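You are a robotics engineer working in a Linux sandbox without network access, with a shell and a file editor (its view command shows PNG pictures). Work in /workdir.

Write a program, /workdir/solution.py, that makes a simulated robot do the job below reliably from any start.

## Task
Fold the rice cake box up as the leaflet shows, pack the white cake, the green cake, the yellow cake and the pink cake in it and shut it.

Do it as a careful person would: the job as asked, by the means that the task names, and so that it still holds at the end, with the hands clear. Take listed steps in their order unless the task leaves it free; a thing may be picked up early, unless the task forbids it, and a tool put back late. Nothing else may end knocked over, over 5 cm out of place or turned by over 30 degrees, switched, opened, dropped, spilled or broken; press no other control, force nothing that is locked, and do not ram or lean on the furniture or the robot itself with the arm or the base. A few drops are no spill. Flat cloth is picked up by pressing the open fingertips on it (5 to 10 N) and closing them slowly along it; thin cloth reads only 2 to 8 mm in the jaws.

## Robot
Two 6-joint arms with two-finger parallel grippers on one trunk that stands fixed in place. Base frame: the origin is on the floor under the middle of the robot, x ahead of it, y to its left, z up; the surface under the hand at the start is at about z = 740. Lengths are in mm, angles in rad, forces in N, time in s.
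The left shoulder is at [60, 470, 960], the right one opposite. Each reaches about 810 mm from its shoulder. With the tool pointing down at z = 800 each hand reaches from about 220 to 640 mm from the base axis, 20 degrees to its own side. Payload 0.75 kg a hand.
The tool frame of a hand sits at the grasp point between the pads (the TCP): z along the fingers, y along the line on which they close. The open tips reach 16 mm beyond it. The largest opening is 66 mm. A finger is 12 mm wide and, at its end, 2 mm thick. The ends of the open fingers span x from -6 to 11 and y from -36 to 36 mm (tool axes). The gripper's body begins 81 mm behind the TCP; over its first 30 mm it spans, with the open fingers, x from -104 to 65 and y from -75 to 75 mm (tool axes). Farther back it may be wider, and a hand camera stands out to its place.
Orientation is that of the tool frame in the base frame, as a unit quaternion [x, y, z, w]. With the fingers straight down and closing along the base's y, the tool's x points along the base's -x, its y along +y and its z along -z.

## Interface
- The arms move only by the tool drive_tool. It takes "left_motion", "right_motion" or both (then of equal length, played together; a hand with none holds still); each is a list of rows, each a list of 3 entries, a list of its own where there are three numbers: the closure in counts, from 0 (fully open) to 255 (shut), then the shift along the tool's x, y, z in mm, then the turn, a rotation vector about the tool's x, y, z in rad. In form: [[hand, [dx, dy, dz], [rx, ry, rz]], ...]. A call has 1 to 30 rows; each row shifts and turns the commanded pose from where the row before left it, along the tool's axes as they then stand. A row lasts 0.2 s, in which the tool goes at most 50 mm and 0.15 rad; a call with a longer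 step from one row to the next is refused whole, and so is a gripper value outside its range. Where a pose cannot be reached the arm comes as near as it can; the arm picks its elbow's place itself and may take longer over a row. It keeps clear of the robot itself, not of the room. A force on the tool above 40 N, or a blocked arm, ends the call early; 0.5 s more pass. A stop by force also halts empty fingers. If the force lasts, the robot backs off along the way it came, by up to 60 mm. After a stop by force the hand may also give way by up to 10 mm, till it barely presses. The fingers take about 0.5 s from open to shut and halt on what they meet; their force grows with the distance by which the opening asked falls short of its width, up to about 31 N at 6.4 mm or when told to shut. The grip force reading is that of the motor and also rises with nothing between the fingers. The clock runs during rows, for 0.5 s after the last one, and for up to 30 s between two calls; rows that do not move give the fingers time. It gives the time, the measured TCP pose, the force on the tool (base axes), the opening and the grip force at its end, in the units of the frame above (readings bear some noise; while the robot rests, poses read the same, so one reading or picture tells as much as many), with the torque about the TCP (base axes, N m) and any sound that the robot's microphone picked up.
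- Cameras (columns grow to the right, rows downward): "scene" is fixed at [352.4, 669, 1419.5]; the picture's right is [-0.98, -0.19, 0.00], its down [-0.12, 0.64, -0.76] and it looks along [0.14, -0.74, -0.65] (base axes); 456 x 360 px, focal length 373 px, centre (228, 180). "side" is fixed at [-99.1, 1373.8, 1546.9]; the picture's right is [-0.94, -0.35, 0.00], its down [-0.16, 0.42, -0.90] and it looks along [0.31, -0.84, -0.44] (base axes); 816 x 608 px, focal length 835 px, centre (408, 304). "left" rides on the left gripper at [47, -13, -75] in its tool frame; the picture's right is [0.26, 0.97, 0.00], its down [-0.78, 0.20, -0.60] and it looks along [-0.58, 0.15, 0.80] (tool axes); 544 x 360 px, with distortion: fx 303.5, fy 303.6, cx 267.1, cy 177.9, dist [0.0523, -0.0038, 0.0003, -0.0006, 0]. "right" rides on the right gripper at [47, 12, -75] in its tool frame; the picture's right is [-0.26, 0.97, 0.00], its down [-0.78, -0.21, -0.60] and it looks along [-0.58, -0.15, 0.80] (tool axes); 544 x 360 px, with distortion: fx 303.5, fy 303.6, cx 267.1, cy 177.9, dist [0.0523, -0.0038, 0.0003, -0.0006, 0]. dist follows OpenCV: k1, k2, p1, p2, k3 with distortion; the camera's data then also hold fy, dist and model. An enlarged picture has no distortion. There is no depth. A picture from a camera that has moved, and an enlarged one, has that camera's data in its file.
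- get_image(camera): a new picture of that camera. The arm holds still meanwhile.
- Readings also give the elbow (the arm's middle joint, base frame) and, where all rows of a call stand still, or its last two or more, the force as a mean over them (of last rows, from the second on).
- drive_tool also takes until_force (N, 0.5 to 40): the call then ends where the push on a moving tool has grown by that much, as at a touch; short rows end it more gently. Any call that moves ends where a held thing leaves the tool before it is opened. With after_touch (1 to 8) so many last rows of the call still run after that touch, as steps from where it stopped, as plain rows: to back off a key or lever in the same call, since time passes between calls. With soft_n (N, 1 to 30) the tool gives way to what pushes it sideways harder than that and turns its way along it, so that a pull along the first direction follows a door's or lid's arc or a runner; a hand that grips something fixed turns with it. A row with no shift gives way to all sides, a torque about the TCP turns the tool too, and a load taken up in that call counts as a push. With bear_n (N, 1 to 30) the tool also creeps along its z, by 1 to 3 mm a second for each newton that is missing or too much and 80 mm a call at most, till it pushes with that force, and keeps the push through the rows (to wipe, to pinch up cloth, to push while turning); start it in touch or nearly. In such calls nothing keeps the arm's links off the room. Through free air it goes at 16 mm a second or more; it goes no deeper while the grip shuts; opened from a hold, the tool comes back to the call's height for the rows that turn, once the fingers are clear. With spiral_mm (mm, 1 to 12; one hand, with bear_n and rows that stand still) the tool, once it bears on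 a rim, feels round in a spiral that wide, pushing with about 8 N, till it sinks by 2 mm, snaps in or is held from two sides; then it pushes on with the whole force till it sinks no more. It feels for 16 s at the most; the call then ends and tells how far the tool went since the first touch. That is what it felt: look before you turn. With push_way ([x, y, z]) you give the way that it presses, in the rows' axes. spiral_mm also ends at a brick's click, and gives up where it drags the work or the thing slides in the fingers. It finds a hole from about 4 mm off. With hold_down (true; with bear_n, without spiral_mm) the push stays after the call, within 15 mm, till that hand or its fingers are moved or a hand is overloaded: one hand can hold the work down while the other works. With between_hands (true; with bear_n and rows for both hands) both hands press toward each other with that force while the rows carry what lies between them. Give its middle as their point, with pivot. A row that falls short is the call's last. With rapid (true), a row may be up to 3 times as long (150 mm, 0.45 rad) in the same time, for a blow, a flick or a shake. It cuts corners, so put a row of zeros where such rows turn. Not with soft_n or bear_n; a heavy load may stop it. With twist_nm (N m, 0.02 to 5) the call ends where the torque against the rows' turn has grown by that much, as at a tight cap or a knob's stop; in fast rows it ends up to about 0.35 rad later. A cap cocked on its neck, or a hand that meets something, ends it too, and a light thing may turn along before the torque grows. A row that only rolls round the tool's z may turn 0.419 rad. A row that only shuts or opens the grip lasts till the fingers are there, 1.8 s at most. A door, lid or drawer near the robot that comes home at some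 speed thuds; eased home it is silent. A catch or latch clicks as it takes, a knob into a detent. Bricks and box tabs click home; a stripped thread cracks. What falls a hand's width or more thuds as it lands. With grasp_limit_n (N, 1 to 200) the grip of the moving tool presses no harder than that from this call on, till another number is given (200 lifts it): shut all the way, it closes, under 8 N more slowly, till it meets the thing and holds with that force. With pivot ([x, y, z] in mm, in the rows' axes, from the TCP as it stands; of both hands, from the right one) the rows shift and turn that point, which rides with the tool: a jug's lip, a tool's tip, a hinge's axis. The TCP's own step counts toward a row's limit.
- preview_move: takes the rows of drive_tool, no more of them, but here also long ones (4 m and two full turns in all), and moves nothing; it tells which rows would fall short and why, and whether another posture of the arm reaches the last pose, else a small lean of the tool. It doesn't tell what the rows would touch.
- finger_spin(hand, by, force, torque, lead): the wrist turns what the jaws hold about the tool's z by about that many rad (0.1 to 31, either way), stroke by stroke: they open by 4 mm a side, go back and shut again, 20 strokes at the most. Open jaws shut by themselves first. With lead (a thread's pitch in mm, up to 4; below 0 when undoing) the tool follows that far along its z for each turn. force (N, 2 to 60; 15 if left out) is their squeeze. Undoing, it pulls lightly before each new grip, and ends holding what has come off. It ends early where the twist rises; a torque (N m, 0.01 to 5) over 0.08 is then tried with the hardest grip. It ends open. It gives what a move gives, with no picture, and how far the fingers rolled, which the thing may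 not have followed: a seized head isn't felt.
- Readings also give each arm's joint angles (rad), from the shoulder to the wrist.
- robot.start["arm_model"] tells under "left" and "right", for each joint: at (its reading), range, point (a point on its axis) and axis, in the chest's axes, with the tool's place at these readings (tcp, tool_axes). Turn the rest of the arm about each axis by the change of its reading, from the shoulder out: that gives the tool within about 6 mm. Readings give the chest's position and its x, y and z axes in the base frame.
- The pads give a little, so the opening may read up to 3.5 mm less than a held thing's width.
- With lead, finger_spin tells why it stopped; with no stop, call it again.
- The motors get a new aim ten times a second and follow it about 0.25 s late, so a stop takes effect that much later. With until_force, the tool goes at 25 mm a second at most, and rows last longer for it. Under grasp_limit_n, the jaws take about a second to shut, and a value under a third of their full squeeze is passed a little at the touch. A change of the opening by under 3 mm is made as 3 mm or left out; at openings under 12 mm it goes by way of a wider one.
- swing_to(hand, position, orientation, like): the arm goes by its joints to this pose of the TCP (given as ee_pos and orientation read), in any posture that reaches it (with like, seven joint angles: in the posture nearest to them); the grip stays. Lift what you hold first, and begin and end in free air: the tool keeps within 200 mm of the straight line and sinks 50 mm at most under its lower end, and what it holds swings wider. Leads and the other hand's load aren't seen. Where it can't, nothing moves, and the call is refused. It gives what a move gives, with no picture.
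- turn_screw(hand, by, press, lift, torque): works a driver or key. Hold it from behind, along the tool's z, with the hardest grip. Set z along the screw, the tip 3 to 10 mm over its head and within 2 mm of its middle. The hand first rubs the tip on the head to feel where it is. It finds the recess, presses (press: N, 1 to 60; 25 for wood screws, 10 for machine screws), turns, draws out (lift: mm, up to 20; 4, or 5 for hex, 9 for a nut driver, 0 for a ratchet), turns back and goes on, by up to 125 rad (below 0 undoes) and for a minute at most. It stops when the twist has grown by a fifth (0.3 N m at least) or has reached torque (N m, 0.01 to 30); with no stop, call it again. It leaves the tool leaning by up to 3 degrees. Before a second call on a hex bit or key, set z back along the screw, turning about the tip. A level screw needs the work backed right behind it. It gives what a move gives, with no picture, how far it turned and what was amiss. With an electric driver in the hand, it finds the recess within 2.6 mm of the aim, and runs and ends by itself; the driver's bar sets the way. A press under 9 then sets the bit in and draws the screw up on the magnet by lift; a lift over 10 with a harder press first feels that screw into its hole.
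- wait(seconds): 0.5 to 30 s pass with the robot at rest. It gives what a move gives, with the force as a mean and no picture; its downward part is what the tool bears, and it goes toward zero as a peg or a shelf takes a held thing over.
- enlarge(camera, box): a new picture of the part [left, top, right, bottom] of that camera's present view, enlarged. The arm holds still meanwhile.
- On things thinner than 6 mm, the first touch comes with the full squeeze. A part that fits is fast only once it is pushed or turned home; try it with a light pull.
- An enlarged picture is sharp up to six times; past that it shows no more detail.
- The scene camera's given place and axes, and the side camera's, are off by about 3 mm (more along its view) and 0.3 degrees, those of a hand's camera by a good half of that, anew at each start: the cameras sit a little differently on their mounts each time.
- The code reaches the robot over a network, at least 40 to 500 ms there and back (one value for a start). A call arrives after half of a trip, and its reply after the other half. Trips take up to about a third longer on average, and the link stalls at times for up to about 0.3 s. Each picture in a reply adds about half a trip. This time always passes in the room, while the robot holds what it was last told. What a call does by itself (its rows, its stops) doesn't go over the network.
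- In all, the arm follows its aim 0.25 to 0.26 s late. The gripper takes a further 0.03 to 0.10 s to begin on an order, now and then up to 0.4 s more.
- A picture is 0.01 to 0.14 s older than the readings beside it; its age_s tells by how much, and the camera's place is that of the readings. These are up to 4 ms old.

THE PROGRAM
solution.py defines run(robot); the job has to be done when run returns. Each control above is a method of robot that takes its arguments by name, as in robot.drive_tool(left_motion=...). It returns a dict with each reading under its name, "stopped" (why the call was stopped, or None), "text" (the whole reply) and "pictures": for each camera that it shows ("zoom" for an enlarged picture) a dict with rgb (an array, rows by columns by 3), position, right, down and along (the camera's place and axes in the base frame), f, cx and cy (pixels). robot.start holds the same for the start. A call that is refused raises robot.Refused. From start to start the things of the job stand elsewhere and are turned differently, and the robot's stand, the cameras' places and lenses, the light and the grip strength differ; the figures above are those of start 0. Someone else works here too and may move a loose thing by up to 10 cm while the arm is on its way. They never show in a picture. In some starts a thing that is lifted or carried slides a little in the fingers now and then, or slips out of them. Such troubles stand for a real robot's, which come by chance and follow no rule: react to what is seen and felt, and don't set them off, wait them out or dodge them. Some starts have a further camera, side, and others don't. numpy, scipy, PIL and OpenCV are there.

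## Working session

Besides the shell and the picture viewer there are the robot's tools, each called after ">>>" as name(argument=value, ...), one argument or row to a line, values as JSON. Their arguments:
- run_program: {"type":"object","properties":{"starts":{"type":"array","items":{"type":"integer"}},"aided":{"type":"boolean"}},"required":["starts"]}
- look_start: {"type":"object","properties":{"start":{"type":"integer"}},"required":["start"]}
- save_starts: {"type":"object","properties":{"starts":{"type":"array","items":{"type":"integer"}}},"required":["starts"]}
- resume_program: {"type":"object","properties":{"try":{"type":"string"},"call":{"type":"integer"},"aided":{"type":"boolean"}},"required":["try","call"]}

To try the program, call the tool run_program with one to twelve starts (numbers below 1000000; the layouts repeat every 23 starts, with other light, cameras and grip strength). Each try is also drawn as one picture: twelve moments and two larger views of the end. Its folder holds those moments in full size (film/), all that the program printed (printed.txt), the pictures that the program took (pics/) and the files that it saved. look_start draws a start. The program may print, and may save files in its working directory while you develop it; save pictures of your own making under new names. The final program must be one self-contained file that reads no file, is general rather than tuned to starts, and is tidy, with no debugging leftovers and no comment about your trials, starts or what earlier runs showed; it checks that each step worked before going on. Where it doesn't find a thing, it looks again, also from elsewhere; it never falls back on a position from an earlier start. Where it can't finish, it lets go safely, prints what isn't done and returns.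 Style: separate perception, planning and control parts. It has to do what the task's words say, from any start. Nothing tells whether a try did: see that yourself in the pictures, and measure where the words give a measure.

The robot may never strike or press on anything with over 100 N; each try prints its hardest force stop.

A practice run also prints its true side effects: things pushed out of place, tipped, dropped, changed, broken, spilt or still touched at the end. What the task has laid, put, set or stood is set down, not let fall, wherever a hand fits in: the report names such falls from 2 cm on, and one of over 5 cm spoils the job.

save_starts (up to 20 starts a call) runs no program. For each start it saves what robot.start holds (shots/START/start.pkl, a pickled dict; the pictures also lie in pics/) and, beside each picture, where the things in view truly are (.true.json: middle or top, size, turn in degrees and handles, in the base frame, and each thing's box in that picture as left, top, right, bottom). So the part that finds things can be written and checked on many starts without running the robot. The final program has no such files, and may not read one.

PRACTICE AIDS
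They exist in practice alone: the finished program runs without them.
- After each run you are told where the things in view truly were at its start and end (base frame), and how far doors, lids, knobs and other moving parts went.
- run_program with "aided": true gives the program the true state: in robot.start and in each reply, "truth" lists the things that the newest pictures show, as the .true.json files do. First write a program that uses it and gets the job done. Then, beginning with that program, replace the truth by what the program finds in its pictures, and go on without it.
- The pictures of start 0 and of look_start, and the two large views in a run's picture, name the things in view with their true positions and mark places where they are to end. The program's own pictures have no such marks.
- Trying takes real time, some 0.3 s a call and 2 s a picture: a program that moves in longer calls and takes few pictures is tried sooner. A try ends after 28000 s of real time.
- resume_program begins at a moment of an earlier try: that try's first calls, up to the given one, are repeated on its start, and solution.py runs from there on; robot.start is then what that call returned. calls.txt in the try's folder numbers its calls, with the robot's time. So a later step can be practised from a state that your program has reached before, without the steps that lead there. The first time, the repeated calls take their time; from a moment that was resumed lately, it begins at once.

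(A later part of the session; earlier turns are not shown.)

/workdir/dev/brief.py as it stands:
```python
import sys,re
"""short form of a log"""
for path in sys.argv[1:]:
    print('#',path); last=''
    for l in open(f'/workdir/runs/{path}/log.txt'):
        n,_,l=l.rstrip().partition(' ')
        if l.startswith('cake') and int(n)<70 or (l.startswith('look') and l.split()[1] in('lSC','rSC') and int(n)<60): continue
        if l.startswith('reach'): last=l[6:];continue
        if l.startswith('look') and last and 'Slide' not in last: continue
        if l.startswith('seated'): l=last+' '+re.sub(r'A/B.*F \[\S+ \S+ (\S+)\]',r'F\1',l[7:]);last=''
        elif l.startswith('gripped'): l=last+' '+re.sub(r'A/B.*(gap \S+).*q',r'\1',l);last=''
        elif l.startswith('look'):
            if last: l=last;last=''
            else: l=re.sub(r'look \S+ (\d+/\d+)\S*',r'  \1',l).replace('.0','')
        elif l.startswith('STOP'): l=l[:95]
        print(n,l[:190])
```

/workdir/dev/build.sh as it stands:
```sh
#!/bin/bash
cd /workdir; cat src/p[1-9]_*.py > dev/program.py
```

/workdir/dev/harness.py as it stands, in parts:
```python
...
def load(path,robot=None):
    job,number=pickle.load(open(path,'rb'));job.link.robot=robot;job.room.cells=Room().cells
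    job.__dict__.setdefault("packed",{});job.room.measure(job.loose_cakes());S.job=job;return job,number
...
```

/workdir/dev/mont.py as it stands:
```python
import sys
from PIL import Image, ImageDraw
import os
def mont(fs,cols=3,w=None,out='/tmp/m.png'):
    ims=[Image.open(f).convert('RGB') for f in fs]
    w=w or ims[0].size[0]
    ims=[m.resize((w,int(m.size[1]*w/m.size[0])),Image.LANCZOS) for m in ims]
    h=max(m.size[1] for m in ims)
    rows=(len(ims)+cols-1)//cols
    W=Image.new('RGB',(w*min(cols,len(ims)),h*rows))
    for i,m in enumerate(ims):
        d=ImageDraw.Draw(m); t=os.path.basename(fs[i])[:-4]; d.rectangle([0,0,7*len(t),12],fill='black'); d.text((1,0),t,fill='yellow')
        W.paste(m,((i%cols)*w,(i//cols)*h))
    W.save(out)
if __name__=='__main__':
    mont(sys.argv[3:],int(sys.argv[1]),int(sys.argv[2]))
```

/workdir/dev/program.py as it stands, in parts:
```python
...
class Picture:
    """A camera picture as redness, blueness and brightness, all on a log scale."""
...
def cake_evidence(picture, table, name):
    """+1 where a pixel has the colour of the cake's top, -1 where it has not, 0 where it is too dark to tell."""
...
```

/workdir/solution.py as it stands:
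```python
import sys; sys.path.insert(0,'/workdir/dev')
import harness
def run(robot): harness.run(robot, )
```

```bash
cd /workdir; ls runs/083_start53/pics | tail -5; f=$(ls runs/083_start53/pics/*right.png | tail -2); python3 dev/mont.py 2 544 $f; grep -n "route\|reach\|===" runs/083_start55/log.txt | tail -22; sed -n 322,374p src/p2_perception.py
```

```text
804_right.png
807_right.json
807_right.png
811_left.json
811_left.png
124:344 reach EarRoll m=22 l-1+1
128:356 ===== 11 raising the front wall t=650 cpu=47
129:356 route [312 138 38] -> [382 138 50] 6 0s
130:356 reach Slide m=22 l+1+1
134:368 reach FrontCurl m=13 l+1+1 r+1+1
139:392 ===== 12 locking the inner wall t=718 cpu=52
140:392 route [389 135 50] -> [347 93 50] 4 1s
141:392 reach Slide m=22 l-1+1
145:405 reach FrontTuck m=16 l+1+1 r+1+1
151:434 ===== 13 lifting the lid off the table t=806 cpu=56
152:434 reach TipBack m=12 l-1+1
156:446 ===== 14 raising the left wing t=827 cpu=57
157:446 reach Straddle m=16 l+1+1
162:466 reach Straddle m=22 l+1+1
167:482 reach Straddle m=15 l+1+1
172:497 ===== 15 raising the right wing t=911 cpu=61
173:497 route [356 80 51] -> [314 290 14.5] 16 1s
174:497 reach Slide m=7 l-1+1
178:509 reach Slide m=5 l-1+1
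182:521 reach Slide m=4 l-1+1
186:533 reach Slide m=1 l+1+1
190:546 GIVEN UP the box is out of reach
    """The pixels that show the table."""
    red, blue, light = np.moveaxis(cv2.GaussianBlur(picture.colour, (0, 0), 1.0) - table, 2, 0)
    mask = ((np.abs(red) < 0.04) & (np.abs(blue) < 0.055) & (light > -0.6) & (light < 0.3)).astype("u1")
    mask = cv2.morphologyEx(mask, cv2.MORPH_OPEN, np.ones((5, 5), "u1"))
    return cv2.morphologyEx(mask, cv2.MORPH_CLOSE, np.ones((3, 3), "u1"))


def cake_evidence(picture, table, name):
    """+1 where a pixel has the colour of the cake's top, -1 where it has not, 0 where it is too dark to tell."""
    red, blue, _ = np.moveaxis(picture.colour - table, 2, 0)
    member = {
        "white": (blue > 0.02) & (red > 0.0) & (red < 0.17) & (red < 0.06 + 2 * blue),
        "green": (blue < -0.075) & (red < 0.07),
        "yellow": (red > 0.075) & (blue < -0.04 - 1.3 * red),
        "pink": (red > 0.18) & (blue > 0.05) & (red < 0.25 + 2.2 * blue),
    }[name]
    lit = picture.colour[..., 2] > (LIT + 0.4 if name == "white" else LIT)
    return np.where(member, 1.0, -1.0) * lit


def cake_template(picture, centre, yaw, top, step, size):
    """A cake as the camera sees it at the level of its top: +1 on the top, -1 round the whole cake.

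    The flower and the sides, which take on the colour of what lies about, count for nothing.
    """
    radius, flower = 4.0, 12.0

    def depth_within(levels):
        corners = np.array(list(itertools.product((-0.5, 0.5), (-0.5, 0.5), levels)))
        corners = corners * (vec(*CAKE_SIZE) - 2 * radius) - radius / 2 * UP
        points = picture.shadow(corners @ turn(UP, yaw).T + vec(*centre[:2], top), top)
        hull = cv2.convexHull(np.round(((points - centre[:2]) / step + size)[:, ::-1] * 16).clip(-1e5, 1e5).astype("i4"))
        outside = cv2.fillConvexPoly(np.ones((2 * size + 1, 2 * size + 1), "u1"), hull, 0, shift=4)
        return radius - (cv2.distanceTransform(outside, cv2.DIST_L2, 5) + 0.5 * outside) * step

    from_middle = np.hypot(*(np.indices((2 * size + 1, 2 * size + 1)) - size)) * step
    within, depth = (depth_within([0]) > 0) & (from_middle > flower), depth_within([-1.2, 0])
    around = (depth <= 0) & (depth > -10)
    return (within / max(within.sum(), 1) - around / max(around.sum(), 1)).astype("f4") / 2


def search_cake(views, name, centre, floor, reach, step, yaws):
    """The cake's best place near centre in views of (picture, table colour); its score is 1 at most."""
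    size, cells, top = int(80 / step), int(reach / step), floor + CAKE_SIZE[2]
    maps = [picture.from_above(cake_evidence(picture, table, name), centre, size + cells, step, top)
            for picture, table in views]
    finds = []
    for yaw in yaws:
        scores = np.array([
            cv2.matchTemplate(evidence, cake_template(picture, centre, yaw, top, step, size), cv2.TM_CCORR)
            for (picture, _), evidence in zip(views, maps)])
        cell = np.unravel_index(scores.sum(axis=0).argmax(), scores.shape[1:])
        each = scores[:, cell[0], cell[1]]
```

View /tmp/m.png

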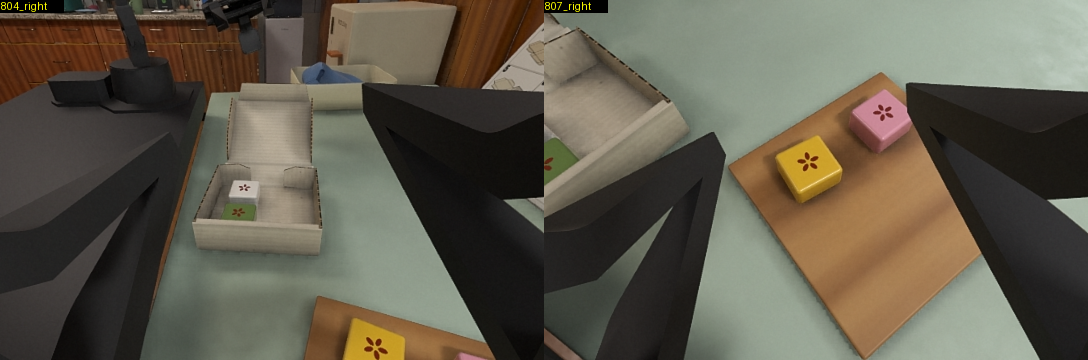

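```bash
cd /workdir/dev; cat > diag.py <<'E'
from harness import *
job,_=load(glob.glob('/workdir/runs/083_start53/stage20*')[0])
print({k:np.median(v,axis=0).round(3) for k,v in job.eyes.table.items()})
rgb=cv2.imread('/workdir/runs/083_start53/pics/811_left.png')[...,::-1]
d=dict(rgb=rgb,position=[0,0,0],right=[1,0,0],down=[0,1,0],along=[0,0,1],f=303,cx=267,cy=177)
p=Picture('left',d);t=np.median(job.eyes.table['left'],axis=0)
ev=cake_evidence(p,t,'yellow')
cv2.imwrite('/tmp/m.png',np.hstack([rgb[...,::-1],np.repeat(((ev+1)*127).astype('u1')[...,None],3,2)]))
for y in range(110,260,25): print([(p.colour-t)[y,x].round(2).tolist() for x in (230,270,310)])
E
python3 diag.py
```

```text
{'scene': array([-0.077, -0.083,  4.913], dtype=float32), 'side': array([-0.057, -0.109,  5.027], dtype=float32), 'left': array([-0.036, -0.108,  4.854], dtype=float32), 'right': array([-0.058, -0.126,  4.883], dtype=float32)}
[[0.17000000178813934, -0.11999999731779099, 0.5199999809265137], [0.11999999731779099, 0.10999999940395355, 0.4399999976158142], [0.25999999046325684, -0.6100000143051147, 0.10999999940395355]]
[[0.6000000238418579, -0.1899999976158142, -0.7200000286102295], [0.5799999833106995, -0.12999999523162842, -0.7599999904632568], [0.25999999046325684, -0.05000000074505806, -0.12999999523162842]]
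[[0.27000001072883606, 0.18000000715255737, 0.5099999904632568], [0.41999998688697815, 0.18000000715255737, 0.1599999964237213], [0.30000001192092896, -0.11999999731779099, 0.05000000074505806]]
[[-0.0, 0.05000000074505806, 0.4699999988079071], [0.0, 0.05000000074505806, 0.4399999976158142], [-0.009999999776482582, 0.029999999329447746, 0.38999998569488525]]
[[-0.0, 0.05000000074505806, 0.47999998927116394], [-0.0, 0.05000000074505806, 0.41999998688697815], [-0.009999999776482582, 0.029999999329447746, 0.36000001430511475]]
[[0.09000000357627869, 0.07000000029802322, 0.019999999552965164], [0.10999999940395355, 0.03999999910593033, -0.029999999329447746], [0.07000000029802322, 0.05999999865889549, 0.07000000029802322]]
```

View /tmp/m.png

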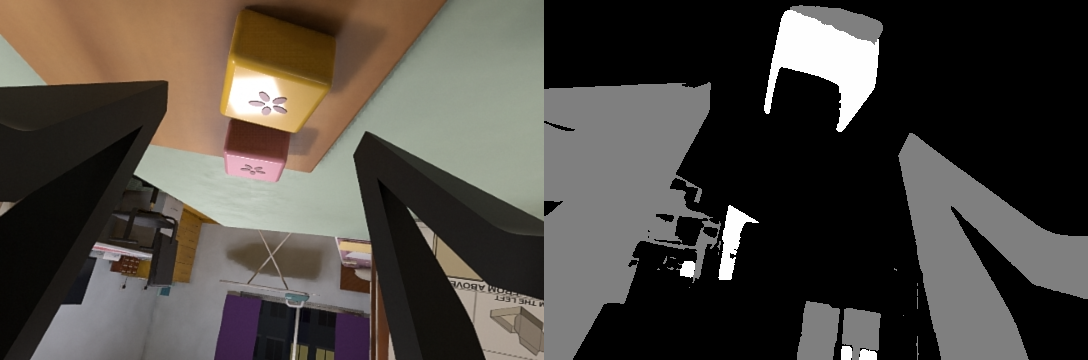

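```bash
cd /workdir; tail -4 runs/083_start56/calls.txt | cut -c1-300; ls runs/083_start56/ | head -20; for s in 46 54; do echo "## $s";  python3 dev/brief.py 083_start$s | awk '/===== 22/{p=1} p' | cut -c1-200; done; grep -h STOP runs/083_start*/log.txt | grep -v "held thing" | wc -l
```

```text
22 70.7 s drive_tool
23 72.0 s drive_tool
24 73.1 s drive_tool
25 74.4 s drive_tool
calls.txt
film
film.png
log.txt
pics
printed.txt
solution.py
v0000_scene.jpg
v0000_side.jpg
v0004_left.jpg
v0005_scene.jpg
v0008_left.jpg
v0009_scene.jpg
v0011_left.jpg
v0012_scene.jpg
v0016_left.jpg
v0017_scene.jpg
v0020_left.jpg
v0021_scene.jpg
## 46
708 ===== 22 shutting the lid t=1152 cpu=79
708 route [360 33 84] -> [374 61 60] 5 0s
712 Slide m=22 l-1+1
715  gripped l gap 8.5 [62, 65, 36, -3, 82, 54] 25.2
721   206/292 [370 62 61] err[1 -2 -0] T=92(80) feL=86(90) feR=95(90)
724 swing right [59 10.0 0.0 128 -1.0 -33 3.0] [59 10.0 129 -1.0 -33 3.0]
747 swing right [23.0 -6.0 0.0 147 118 62 21.0] [23.0 -6.0 147 117 61 21.0]
754 swing right [59 9.0 0.0 129 -2.0 -34 3.0] [58 10.0 130 -1.0 -33 3.0]
772 STOP stopped in row 4 (right hand): the force on the tool passed its limit at 40 N (the reading
780 LOST lr 28/117,25/118,34/142,9/142,8/184 [371 54 61] err[-20.0 -14.0 1.0] T=94(90) I=98(89) L=67(79) Fl=48(89) beL=85(89) beR=82(89)
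782 END t=1266 cpu=89
## 54
735 ===== 22 shutting the lid t=1321 cpu=79
735 route [343 18.3 77] -> [357 88 65] 6 0s
739 Slide m=22 l-1+1
742  gripped l gap 8.4 [65, 64, 38, -4, 81, 51] 33.7
748   202/312 [355 88 64] err[3 -2 -0] T=87(78) feL=94(90) feR=94(90)
751 swing right [62 12.0 0.0 124 -6.0 -31 1.0] [62 12.0 124 -6.0 -30 1.0]
769 STOP stopped in row 4 (right hand): the force on the tool passed its limit at 40 N (the reading
786 STOP stopped in row 7 (left hand): the force on the tool passed its limit at 49 N (the readings
794 END t=1416 cpu=86
25
```

```bash
cd /workdir; for s in 46 47 48 50 51 52 53 54 57; do echo "## $s"; awk '/=====/{st=$3} /seated/{se=$3" "$4} /STOP/ && !/held thing/{print $1,"step",st,se,$6,$7,$(NF-5),$(NF-4),$(NF-3),$(NF-2),$(NF-1),$NF}' runs/083_start$s/log.txt; done
```

```text
## 46
233 step 6 77 d=50 3 (left [[2.0, -1.0, 3.0], [0.0, 0.0, 0.0]]
772 step 22 40 d=30 4 (right [[-1.0, 2.0, 2.0], [-0.0, -2.0, 0.0]]
## 47
603 step 17 37 d=29 27 (left [[-1.0, 2.0, 3.0], [-0.0, 0.0, -0.0]]
617 step 17 37 d=29 27 (left [[1.0, 2.0, 3.0], [-1.0, -0.0, 0.0]]
631 step 17 37 d=29 27 (left [[3.0, 1.0, 3.0], [1.0, -1.0, -0.0]]
657 step 17 37 d=29 27 (left [[1.0, 1.0, 4.0], [-0.0, 0.0, 0.0]]
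## 48
131 step 3 68 d=43 3 (left [[2.0, -2.0, 5.0], [-1.0, 0.0, 0.0]]
167 step 3 76 d=49 3 (left [[-0.0, 1.0, 5.0], [1.0, 0.0, -0.0]]
## 50
129 step 3 67 d=41 3 (left [[7.0, -4.0, 4.0], [0.0, -0.0, 0.0]]
553 step 15 74 d=44 2 (left [[0.0, -0.0, 3.0], [-0.0, 0.0, 1.0]]
## 51
135 step 3 77 d=50 2 (left [[1.0, -0.0, 6.0], [1.0, 1.0, -0.0]]
## 52
146 step 3 31 d=19 2 (left [[-0.0, -0.0, 5.0], [-0.0, -1.0, 1.0]]
250 step 6 39 d=23 2 (left [[-1.0, 1.0, 7.0], [0.0, 0.0, 0.0]]
560 step 14 79 d=44 2 (left [[-8.0, 1.0, 2.0], [-0.0, 0.0, -1.0]]
## 53
123 step 3 31 d=19 3 (left [[1.0, -2.0, 5.0], [1.0, 0.0, -0.0]]
139 step 3 63 d=38 3 (left [[5.0, -4.0, 4.0], [-0.0, 0.0, 0.0]]
159 step 3 74 d=47 2 (left [[-4.0, 3.0, 5.0], [0.0, 0.0, 0.0]]
289 step 6 81 d=51 2 (left [[0.0, 0.0, 4.0], [0.0, 1.0, -0.0]]
506 step 14 82 d=44 2 (left [[2.0, -1.0, 9.0], [1.0, 0.0, -0.0]]
607 step 16 28 d=25 2 (left [[-2.0, 1.0, 4.0], [1.0, 0.0, 0.0]]
## 54
112 step 3 30 d=18 2 (left [[-1.0, 0.0, 5.0], [0.0, -0.0, -0.0]]
769 step 22 23 d=23 4 (right [[0.0, 2.0, 2.0], [-2.0, -3.0, 1.0]]
786 step 22 23 d=23 7 (left [[-0.0, 1.0, 4.0], [-1.0, -2.0, 0.0]]
## 57
138 step 3 75 d=48 1 (left [[1.0, -2.0, 1.0], [0.0, -0.0, 1.0]]
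645 step 17 27 d=25 27 (left [[2.0, 3.0, 3.0], [0.0, 1.0, 0.0]]
```

```bash
cd /workdir; for s in 46 54 50; do echo "## $s";  awk '/===== 22/{p=1} p' runs/083_start$s/log.txt | grep -v "swing\|gripped\|route" | cut -c1-210 | tail -9; done; cd runs/083_start46; ls v07[2-9]* | tr '\n' ' '
```

```text
## 46
736 look lrSC 236/305 [369 60 61] err[-0.0 -2.0 -0.0] T=93(80) B=91(90) L=57(57) feL=86(90) beL=83(90) feR=95(90) beR=82(90)
751 look lrSC 333/620,354/684,642/797,640/798,447/803 [369 57 61] err[-0.0 -1.0 0.0] T=92(80) B=50 L=47(49) Fl=48(48) feL=83(90) feR=96(90)
751 reach Closing m=21 l+1+1 r+1-1
758 look lrSC 344/466 [368 57 61] err[-1.0 -1.0 0.0] T=90(80) feL=82(90) feR=96(90)
766 look lrSC 199/288 [371 54 61] err[1.0 -1.0 0.0] T=94(80) B=89(87) L=67(69) feL=82(90) beL=85(89) feR=97(90) beR=82(89)
772 STOP stopped in row 4 (right hand): the force on the tool passed its limit at 40 N (the readings are from after the stop); the commanded pose is now the me [[-1.0, 2.0, 2.0], [-0.0, -2.0, 0.0]]
780 LOST lr 28/117,25/118,34/142,9/142,8/184 [371 54 61] err[-20.0 -14.0 1.0] T=94(90) I=98(89) L=67(79) Fl=48(89) beL=85(89) beR=82(89)
782 look lrSCSI 240/476,228/470,186/582,182/568,142/602 [391 66 60] err[-0.0 -2.0 0.0] I=95(89) L=92(79) Fl=88(89) beL=85(89) beR=82(89)
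782 END t=1266 cpu=89
## 54
755 look lrSC 339/478 [353 88 64] err[1.0 -2.0 -0.0] T=85(78) sL=89(89) feL=94(90) feR=95(90)
763 look lrSC 234/352 [353 87 64] err[1.0 -2.0 -0.0] T=87(78) I=104(101) B=91(90) L=57(58) feL=94(90) beL=83(90) feR=95(90) beR=82(90)
769 STOP stopped in row 4 (right hand): the force on the tool passed its limit at 40 N (the readings are from after the stop); the commanded pose is now the me [[0.0, 2.0, 2.0], [-2.0, -3.0, 1.0]]
777 look lr 31/124,10/112,54/135,26/109,42/184,38/146,11/113,62/130,27/108,50/185 [366 88 63] err[-2.0 -14.0 0.0] B=62(70) L=52(55) Fl=74(67) beL=83(88) sR=92 beR=82(88)
777 reach Closing m=15 l+1+1 r+1-1
782 look lrSC 181/395 [366 93 63] err[-2.0 -9.0 0.0] F=86(89) I=104(94) L=51(47) Fl=74(67) feL=94(90) feR=94(90)
786 STOP stopped in row 7 (left hand): the force on the tool passed its limit at 49 N (the readings are from after the stop); the commanded pose is now the mea [[-0.0, 1.0, 4.0], [-1.0, -2.0, 0.0]]
794 look lr 116/190,84/224,102/222,116/252,102/294 [361 91 65] err[-0.0 -1.0 -0.0] T=89(85) I=103(94) B=88 L=92(53) Fl=88(67) sL=91 feL=94(90) feR=95(90)
794 END t=1416 cpu=86
## 50
711 ===== 22 shutting the lid t=1179 cpu=84
711 reach Slide m=22 l-1+1
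715 look lr 232/316 [307 120 80] err[1.0 -0.0 -1.0] T=90(72) I=99(107) feL=81(90) beL=79(82)
724 look lr 202/294 [360 112 63] err[1.0 -1.0 -0.0] T=89(73) I=100(106) feL=81(90)
724 reach Closing m=18 l+1+1 r+1-1
731 look lrSC 324/490 [360 112 63] err[1.0 -1.0 -0.0] T=88(73) I=102(106) feL=81(90)
739 look lrSC 212/330 [360 111 63] err[-0.0 -2.0 -0.0] T=88(73) I=102(106) B=91(90) L=63(63) feL=81(90) beL=82(90) beR=81(90)
754 look lrSC 420/634,379/676,338/737,332/762,401/820 [361 112 63] err[1.0 -1.0 -0.0] T=89(73) I=102(106) L=90(95) Fl=88 beL=82(90)
754 END t=1254 cpu=87
v0720_left.jpg v0721_right.jpg v0726_left.jpg v0727_right.jpg v0728_scene.jpg v0734_left.jpg v0735_right.jpg v0736_scene.jpg v0749_left.jpg v0750_right.jpg v0751_scene.jpg v0756_left.jpg v0757_right.jpg v0758_scene.jpg v0764_left.jpg v0765_right.jpg v0766_scene.jpg v0779_left.jpg v0779_left_X.jpg v0780_right.jpg v0780_right_X.jpg v0781_scene.jpg v0782_side.jpg 
```

```bash
cd /workdir/runs; python3 ../dev/mont.py 3 544 083_start46/v0734_left.jpg 083_start46/v0735_right.jpg 083_start46/v0736_scene.jpg 083_start54/v0761_left.jpg 083_start54/v0762_right.jpg 083_start54/v0763_scene.jpg; sed -n '764,772p' 083_start54/calls.txt; ls 083_start54/film 083_start46/film | tr '\n' ' '
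```

```text
764 1375.2 s drive_tool
765 1377.6 s drive_tool
766 1380.1 s drive_tool
767 1382.7 s drive_tool
768 1384.6 s drive_tool
769 1386.0 s drive_tool
770 1387.1 s drive_tool
771 1388.0 s drive_tool
772 1389.2 s drive_tool
083_start46/film: 00_0s.png 01_41s.png 02_88s.png 03_155s.png 04_221s.png 05_310s.png 06_435s.png 07_597s.png 08_785s.png 09_971s.png 10_1137s.png 11_1268s.png  083_start54/film: 00_0s.png 01_43s.png 02_90s.png 03_171s.png 04_242s.png 05_342s.png 06_471s.png 07_650s.png 08_853s.png 09_1051s.png 10_1231s.png 11_1417s.png 
```

View /tmp/m.png

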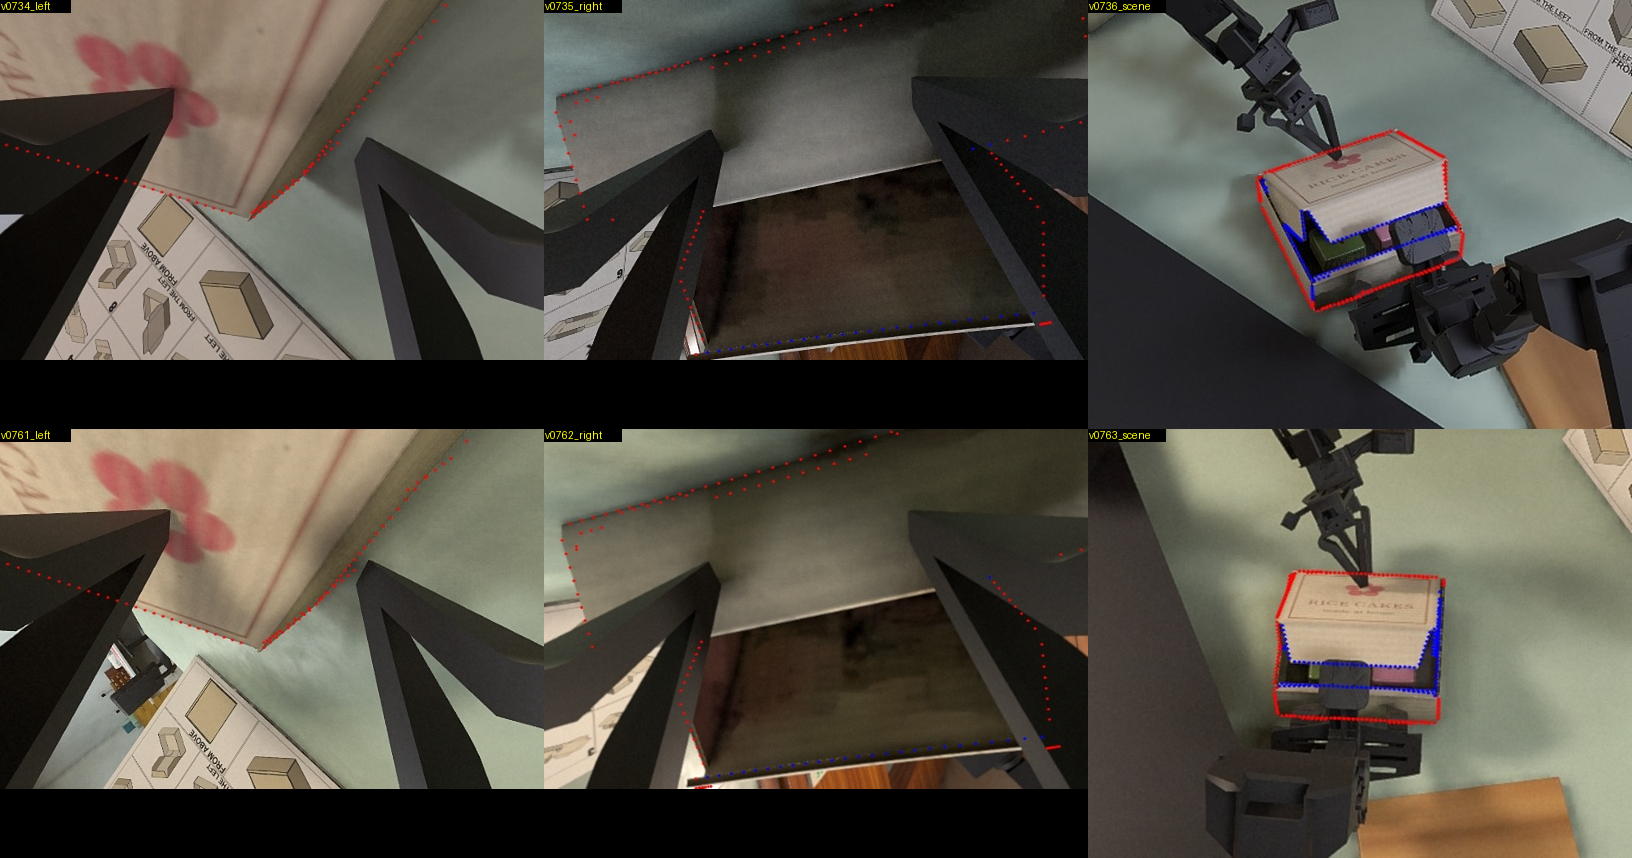

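```bash
cd /workdir; awk '/^class Tracker/{p=1} /^def search_box/{p=0} p' src/p2_perception.py
```

```text
class Tracker:
    """Kalman filter over the box's pose, its hinge angles and the errors of the cameras and arms.

    It is fed with the box's edges as the pictures show them. Each arm has errors in its joint
    readings, its camera mount and its foot, and a small one that changes with the posture.
    """

    BOX, ANGLES = block(0), block(6, 14)
    FIXED = {"scene": block(20), "side": block(26)}
    OFFSET, MOUNT, FOOT, LOCAL = ({"left": block(32 + i), "right": block(56 + i)} for i in (0, 6, 12, 18))
    LOCAL_SPREAD = vec(1.2, 1.2, 1.2, 0.005, 0.005, 0.005)

    def __init__(self, arms):
        self.arms, self.postures = arms, {}
        self.state, spread = np.zeros(80), np.full(80, 0.002)
        spread[self.BOX] = 30, 30, 0.2, 0.001, 0.001, 0.2
        for part in self.FIXED.values():
            spread[part] = 3, 3, 4, 0.005, 0.005, 0.005
        for hand in HANDS:
            spread[self.OFFSET[hand]] = 0.02, 0.015, 0.02, 0.05, 0.04, 0.05
            spread[self.MOUNT[hand]] = 1.3, 1.3, 1.3, 0.003, 0.003, 0.003
            spread[self.FOOT[hand]] = 2, 2, 2, 0.004, 0.004, 0.002
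            spread[self.LOCAL[hand]] = self.LOCAL_SPREAD
        self.covariance = np.diag(spread ** 2)

    @property
    def box(self):
        x = self.state
        return frame(rotation([x[3], x[4], 0]) @ rotation([0, 0, x[5]]), x[:3] + TABLE * UP)

    @property
    def angles(self):
        return dict(zip(HINGES, np.degrees(self.state[self.ANGLES])))

    @property
    def frames(self):
        return panel_frames(self.box, self.angles)

    def assume(self, index, value, spread):
        self.covariance[index, :] = self.covariance[:, index] = 0
        self.state[index], self.covariance[index, index] = value, spread ** 2

    def assume_place(self, place, mm, degrees):
        self.assume(0, place[0], mm)
        self.assume(1, place[1], mm)
        self.assume(5, np.radians(place[2]), np.radians(degrees))

    def assume_angle(self, name, angle, spread):
        self.assume(self.ANGLES.start + HINGES.index(name), np.radians(angle), np.radians(spread))

    def loosen(self, mm, degrees):
        """Allows for the box having shifted and turned, and for its raised panels having given a little."""
        spread = np.zeros(len(self.state))
        spread[[0, 1, 5]] = mm, mm, np.radians(degrees)
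        spread[self.ANGLES] = np.radians(1.5) * (np.abs(self.state[self.ANGLES]) > np.radians(2))
        self.covariance += np.diag(spread ** 2)

    def note_posture(self, hand, q):
        """Forgets the arm's posture-bound error as far as the posture has changed."""
        moved = np.linalg.norm((q - self.postures.get(hand, q)) * vec(1.5, 1.5, 1.5, 0.7, 0.7, 0.7))
        kept, part = np.exp(-moved / 0.7), self.LOCAL[hand]
        self.state[part] *= kept
        self.covariance[part, :] *= kept
        self.covariance[:, part] *= kept
        self.covariance[part, part] += np.diag(self.LOCAL_SPREAD ** 2 * (1 - kept ** 2))
        self.postures[hand] = q

    def foot(self, hand):
        x = self.state[self.FOOT[hand]]
        return frame(np.eye(3), x[:3]) @ about(rotation(x[3:]), self.arms[hand].shoulder)

    def tool(self, hand, q):
        """Where the tool truly is at these joint readings."""
        offset, local = self.state[self.OFFSET[hand]], self.state[self.LOCAL[hand]]
        return self.foot(hand) @ self.arms[hand].forward(q + offset) @ nudge(local)

    def readings(self, hand, tool, bend):
        """The joint readings at which the tool truly is there, or as near as it can come."""
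        arm = self.arms[hand]
        T = inverse(self.foot(hand)) @ tool @ inverse(nudge(self.state[self.LOCAL[hand]]))
        q = wrap(arm.solve(T[:3, 3], T[:3, :3], bend)[0] - self.state[self.OFFSET[hand]])
        return np.clip(q, arm.limits[:, 0] + 0.02, arm.limits[:, 1] - 0.02)

    def place(self, picture):
        """Corrects the picture's camera pose; gives the camera's twist for each state entry."""
        moves, name = np.zeros((len(self.state), 6)), picture.name
        if name in self.FIXED:
            lens = self.FIXED[name]
            picture.pose = picture.nominal @ nudge(self.state[lens])
        else:
            arm, lens, tool = self.arms[name], self.MOUNT[name], self.tool(name, picture.q)
            picture.pose = tool @ inverse(arm.forward(picture.q)) @ picture.nominal @ nudge(self.state[lens])
            _, points, directions = arm.chain(picture.q + self.state[self.OFFSET[name]])
            moves[self.OFFSET[name]] = np.hstack([np.cross(points, directions), directions])
            moves[self.FOOT[name]] = twists(np.eye(3), arm.shoulder)
            moves[self.LOCAL[name]] = twists(tool[:3, :3], tool[:3, 3])
        moves[lens] = twists(picture.pose[:3, :3], picture.eye)
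        return moves

    def jacobian(self, picture, frames, panel, points, normal):
        """The points' pixels, and how far each state entry moves them along the normals."""
        moves = -self.place(picture)
        moves[self.BOX] = twists(np.eye(3), frames[0, :3, 3])
        for row, (T, name) in enumerate(zip(frames[1:], HINGES), self.ANGLES.start):
            axis = T[:3, :3] @ PANELS[name].axis
            moves[row] = np.r_[np.cross(apply(T, PANELS[name].pivot), axis), axis]
        pixels = picture.project(points)
        slope = np.stack([dot(picture.project(points + 0.1 * d) - pixels, normal) / 0.1 for d in np.eye(3)], axis=1)
        J = np.hstack([slope, np.cross(points, slope)]) @ moves.T
        J[:, self.ANGLES] *= MOVED_BY[panel]
        return pixels, J

    def match(self, picture, frames, limit):
        """Looks for each expected edge across itself; gives the finds and how many could be seen."""
        self.place(picture)
        edges = silhouette(picture.eye, frames)
        pixels = picture.project(edges.point)
        tangent = picture.project(edges.point + edges.along) - pixels
        scale = picture.focal[0] / np.maximum((edges.point - picture.eye) @ picture.pose[:3, 2], 1)
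        usable = picture.covers(pixels) & (np.linalg.norm(tangent, axis=1) > 0.25 * scale)
        if usable.sum() < 5:
            return None, 0
        edges = Silhouette(*(a[usable] for a in edges))
        pixels, tangent, scale = pixels[usable], unit(tangent[usable]), scale[usable]
        normal = tangent[:, ::-1] * vec(-1, 1)
        normal *= np.sign(dot(normal, picture.project(edges.point + edges.across) - pixels))[:, None]
        J = self.jacobian(picture, frames, edges.panel, edges.point, normal)[1]
        reach = np.clip(3 * np.sqrt(dot(J @ self.covariance, J)) + 1.5, 2.5, limit)
        offset, strength, lit = strongest_edges(picture, pixels, tangent, normal, reach, edges.on_table)
        noise = np.hypot(0.5, np.where(edges.on_table, 0.3, 1.2) * scale)
        weight = np.where(edges.on_table, 1, 0.5 if limit < 15 else 0.1)
        found = (edges.panel, edges.local, normal, pixels + normal * offset[:, None], reach, noise, weight)
        return Match(*(a[strength > 1] for a in found)), float(weight[lit].sum())

    def fit(self, pictures, rounds=7):
        """The update that these pictures would give; the filter itself is left as it was."""
        prior, prior_weight = self.state.copy(), np.linalg.inv(self.covariance)
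        for limit in np.maximum(2.5, 50 * 0.55 ** np.arange(rounds)):
            frames = self.frames
            matches, seen = zip(*(self.match(picture, frames, limit) for picture in pictures))
            for iteration in range(3):
                weight, pull, agree = prior_weight.copy(), prior_weight @ (self.state - prior), 0.0
                frames = self.frames
                for picture, m in zip(pictures, matches):
                    if m is None or len(m.panel) < 5:
                        continue
                    points = apply_each(frames[m.panel], m.local)
                    pixels, J = self.jacobian(picture, frames, m.panel, points, m.normal)
                    miss = dot(pixels - m.target, m.normal)
                    spread = np.maximum(m.noise, m.reach / 4 * 0.65 ** iteration)
                    trust = 0.5 * m.weight / (1 + (miss / spread) ** 2) ** 2 / spread ** 2
                    weight += (J.T * trust) @ J
                    pull += (J.T * trust) @ miss
                    agree += m.weight[np.abs(miss) < 1.5 * m.noise].sum()
                self.state = self.state - np.linalg.solve(weight, pull)
        covariance = np.linalg.inv(weight)
        state, self.state = self.state, prior
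        return Fit(state, (covariance + covariance.T) / 2, agree, sum(seen))

    def update(self, pictures, guesses=({},)):
        """Takes in the pictures if the box is where it is expected.

        Each guess maps hinges to an angle and its spread; the one that fits best is taken.
        """
        state, covariance = self.state, self.covariance

        def fitted(guess, moved=None):
            self.state, self.covariance = state.copy(), covariance.copy()
            if moved:
                self.assume_place((*moved.state[:2], np.degrees(moved.state[5])), 3, 1.5)
            for name, (angle, spread) in guess.items():
                self.assume_angle(name, angle, spread)
            return self.fit(pictures)

        def merit(fit):
            return fit.agree - 0.4 * fit.seen

        best = max(map(fitted, guesses), key=merit)
        if np.linalg.norm((best.state - state)[[0, 1, 5]] * (1, 1, 150)) > 9:
            best = max(best, *(fitted(guess, best) for guess in guesses), key=merit)
        good = best.agree >= max(25, 0.45 * best.seen)
        self.state, self.covariance = best[:2] if good else (state, covariance)
        for picture in pictures:
            self.place(picture)
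        return good


def strongest_edges(picture, pixels, tangent, normal, reach, on_table):
    """Offset and strength of the best edge along each normal, and whether the place is lit.

    Card is redder than the table; against other card only its brightness differs.
    """
    width = 3 if reach.max() > 6 else 2
    offsets = np.arange(-np.ceil(reach.max()) - width, np.ceil(reach.max()) + width + 0.1)
    lines = pixels[:, None] + normal[:, None] * offsets[None, :, None]
    profile = sum(sample(picture.colour, lines + tangent[:, None] * side) for side in (-2, 0, 2)) / 3
    sums = np.cumsum(np.pad(profile, ((0, 0), (1, 0), (0, 0))), axis=1)
    at = np.arange(width, len(offsets) - width)
    offsets = offsets[at]
    inner, outer = (sums[:, at] - sums[:, at - width]) / width, (sums[:, at + width + 1] - sums[:, at + 1]) / width
    lit = (inner[..., 2] > LIT) & (outer[..., 2] > LIT) & picture.covers(lines[:, at], width)
    step = inner - outer
    strength = lit * np.where(on_table[:, None], step[..., 0] / 0.05, np.abs(step[..., 2]) / 0.08)
    nearness = (1 - 0.35 * np.abs(offsets) / reach[:, None]) * (np.abs(offsets) <= reach[:, None])
    best, rows = np.argmax(np.minimum(strength, 3 + 0.1 * strength) * nearness, axis=1), np.arange(len(pixels))
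    for _ in range(3):
        best = np.clip(best, 1, len(offsets) - 2)
        before, here, after = (strength[rows, best + i] for i in (-1, 0, 1))
        peak = offsets[best] + np.clip(0.5 * (after - before) / np.maximum(2 * here - before - after, 1e-6), -1, 1)
        best = best + np.argmax([before, here + 1e-6, after], axis=0) - 1
    return peak, here, lit[:, len(offsets) // 2]
```

```bash
cd /workdir; for s in 46 50 53 54 55 57; do echo "## $s $(grep -o 'beL=[0-9]*([0-9]*)' runs/083_start$s/log.txt | awk -F'[=(]' '$2>60' | head -3| tr '\n' ' ') $(grep -o 'beR=[0-9]*([0-9]*)' runs/083_start$s/log.txt | awk -F'[=(]' '$2>60'| head -3 | tr '\n' ' ')"; python3 dev/brief.py 083_start$s | awk '/===== 13/{p=1} /===== 14/{p=0} p' | grep -o " B=[^ ]*\| L=[^ ]*\|TipBack" | tr '\n' ' '; echo; done;  python3 dev/brief.py 083_start53 | awk '/===== 14/{p=1} /===== 17/{p=0} p' | cut -c1-175
```

```text
## 46 beL=79(80) beL=77(79) beL=77(82)  beR=75(74) beR=84(84) beR=82(90) 
TipBack  B=12(14)  L=3 
## 50 beL=78(79) beL=81(78) beL=81(78)  beR=81(78) beR=81(78) beR=82(78) 
TipBack  B=9  L=3 
## 53 beL=80(80) beL=82(79) beL=82(79)  beR=76(76) beR=86(86) beR=88(85) 
TipBack  B=14(15)  L=5 
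## 54 beL=81(80) beL=78(79) beL=77(83)  beR=75(75) beR=85(85) beR=87(84) 
TipBack  B=14(16)  L=4 
## 55 beL=80(78)  beR=77(77) beR=84(84) beR=86(84) 
TipBack  B=14(12)  L=4 
## 57 beL=79(79) beL=82(78) beL=82(78)  beR=78(77) beR=80(77) beR=80(77) 
TipBack  B=6(3)  L=3 
457 ===== 14 raising the left wing t=782 cpu=57
465 Straddle m=12 l+1+1 0 d=21 lift=40 HOOK F18.8 q [19, 29, 113, 4, 33, 74]
473 fold 93 -3:50/7/20 6:50/6/23 15:48/7/24 24:46/6/25 33:44/6/20 38:43/5/22 38:43/6/21 38:43/6/20
477   290/324 [366 103 50] err[-3 2 0] wL=38(37) sR=86(89)
483 Straddle m=22 l+1+1 38 d=28 lift=32 F18.4 q [20, 32, 107, 2, 39, 75]
490 fold 159 0:60/6/18 9:56/5/21 18:47/1/24 27=38/0/30 36=29/0/26 38=18/0/22 38=9/28/17
494   289/314 [365 102 50] err[-4 2 0] L=2(1) wL=82(82) sR=85(89) beR=88(85)
500 Straddle m=14 l+1+1 82 d=44 lift=31 F15.7 q [21, 34, 103, 2, 42, 76]
505 fold 172 0:48/1/17 9:43/5/19 18:34/1/20 26=23/0/26 26=11/0/21
506 STOP stopped in row 2 (left hand): the force on the tool passed its limit at 40 N (the readings
511   280/334 [366 100 42] err[-3 2 -0] T=88 wL=90(91) sR=85(89) beR=89(85)
511 ===== 15 raising the right wing t=867 cpu=62
511 route [366 100 42] -> [338 268 42] 13 1s
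514 Slide m=22 l-1+1
517  gripped l gap 8.6 [60, 39, 86, 0, 53, 18] 33.5
523   271/358 [340 266 43] err[-4 2 -0] T=88(79) I=102(100) sR=84(89) feR=93(90) beR=89(84)
531 Straddle m=22 l-1+1 0 d=21 lift=34 HOOK F24.7 q [13, 50, 71, 2, 60, 61]
539 fold 96 -3:53/8/26 6:52/4/22 15:51/5/18 24:48/6/20 33:42/5/17 38:41/7/18 38:41/6/19 38:41/6/20
543   252/354 [338 267 44] err[-3 2 -0] T=90 B=11(12) sR=84(89) beR=90(84) wR=35(36)
549 Straddle m=22 l-1+1 35 d=27 lift=31 F27.3 q [11, 46, 78, 5, 54, 60]
555 STOP stopped in row 3 (left hand): the held thing left the tool; the commanded pose is now the 
556 fold 158 0:58/5/26 9:50/5/20 18:41/2/20 27=30/0/20 36=20/0/19 38=11/2/16
560   256/328 [334 269 44] err[-4 2 0] sR=84(89) beR=90(84) wR=81(80)
566 Straddle m=22 l-1+1 80 d=44 lift=30 F23.3 q [10, 43, 84, 4, 51, 59]
571 fold 169 0:46/4/23 9=39/7/16 18:30/2/17 26=20/0/18 26=14/0/19
575   230/333 [331 272 45] err[-4 3 -0] sR=84(89) beR=90(84) wR=90(93)
575 ===== 16 raising the flap t=964 cpu=68
583 Straddle m=22 l+1+1 -0 d=21 lift=44 HOOK F22.2 q [-2, 42, 86, 5, 52, -44]
589 fold 74 -3:55/9/24 6:53/5/20 15:52/6/18 24:50/4/21 26:49/8/21 26:49/8/19
593   227/326 [324 265 44] err[-4 2 -1] Fl=28(26) beL=82(79) beR=90(84) wR=93(93)
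599 Straddle m=22 l+1+1 28 d=25 lift=44 F22.4 q [-1, 42, 87, 4, 52, -44]
606 fold 140 -3:60/6/25 6:55/8/18 15:51/6/20 24:41/0/17 26=29/0/20 26=21/0/20 26=18/1/21
607 STOP stopped in row 2 (left hand): the force on the tool passed its limit at 40 N (the readings
612   200/340 [315 255 45] err[-4 2 -0] Fl=69(69) beL=82(79) beR=90(84)
```

```bash
cd /workdir; ls; wc -l src/*.py; cat e.sh; cat stub.sh; cat ex.sh
```

```text
dev
e.sh
ex.sh
pics
runs
shots
solution.py
src
src_ctx10
src_ctx11
src_ctx12
src_ctx9
start0
stub.sh
t
   324 src/p1_model.py
   489 src/p2_perception.py
   608 src/p3_planning.py
   286 src/p4_control.py
   558 src/p5_job.py
  2265 total
#!/bin/bash
# edits from stdin
cd /workdir/dev; (echo "from ed import *"; cat) | PYTHONPATH=. python3 - && ./build.sh && python3 -m py_compile program.py && echo edited
#!/bin/bash
# usage: stub.sh "until=5, stage='...'"
cd /workdir; dev/build.sh
cat > solution.py <<EOT
import sys; sys.path.insert(0,'/workdir/dev')
import harness
def run(robot): harness.run(robot, $1)
EOT
#!/bin/bash
cd /workdir; dev/build.sh
printf "import sys; sys.path.insert(0,'/workdir/dev')\nimport exp2\ndef run(robot): exp2.$1\n" > solution.py
```

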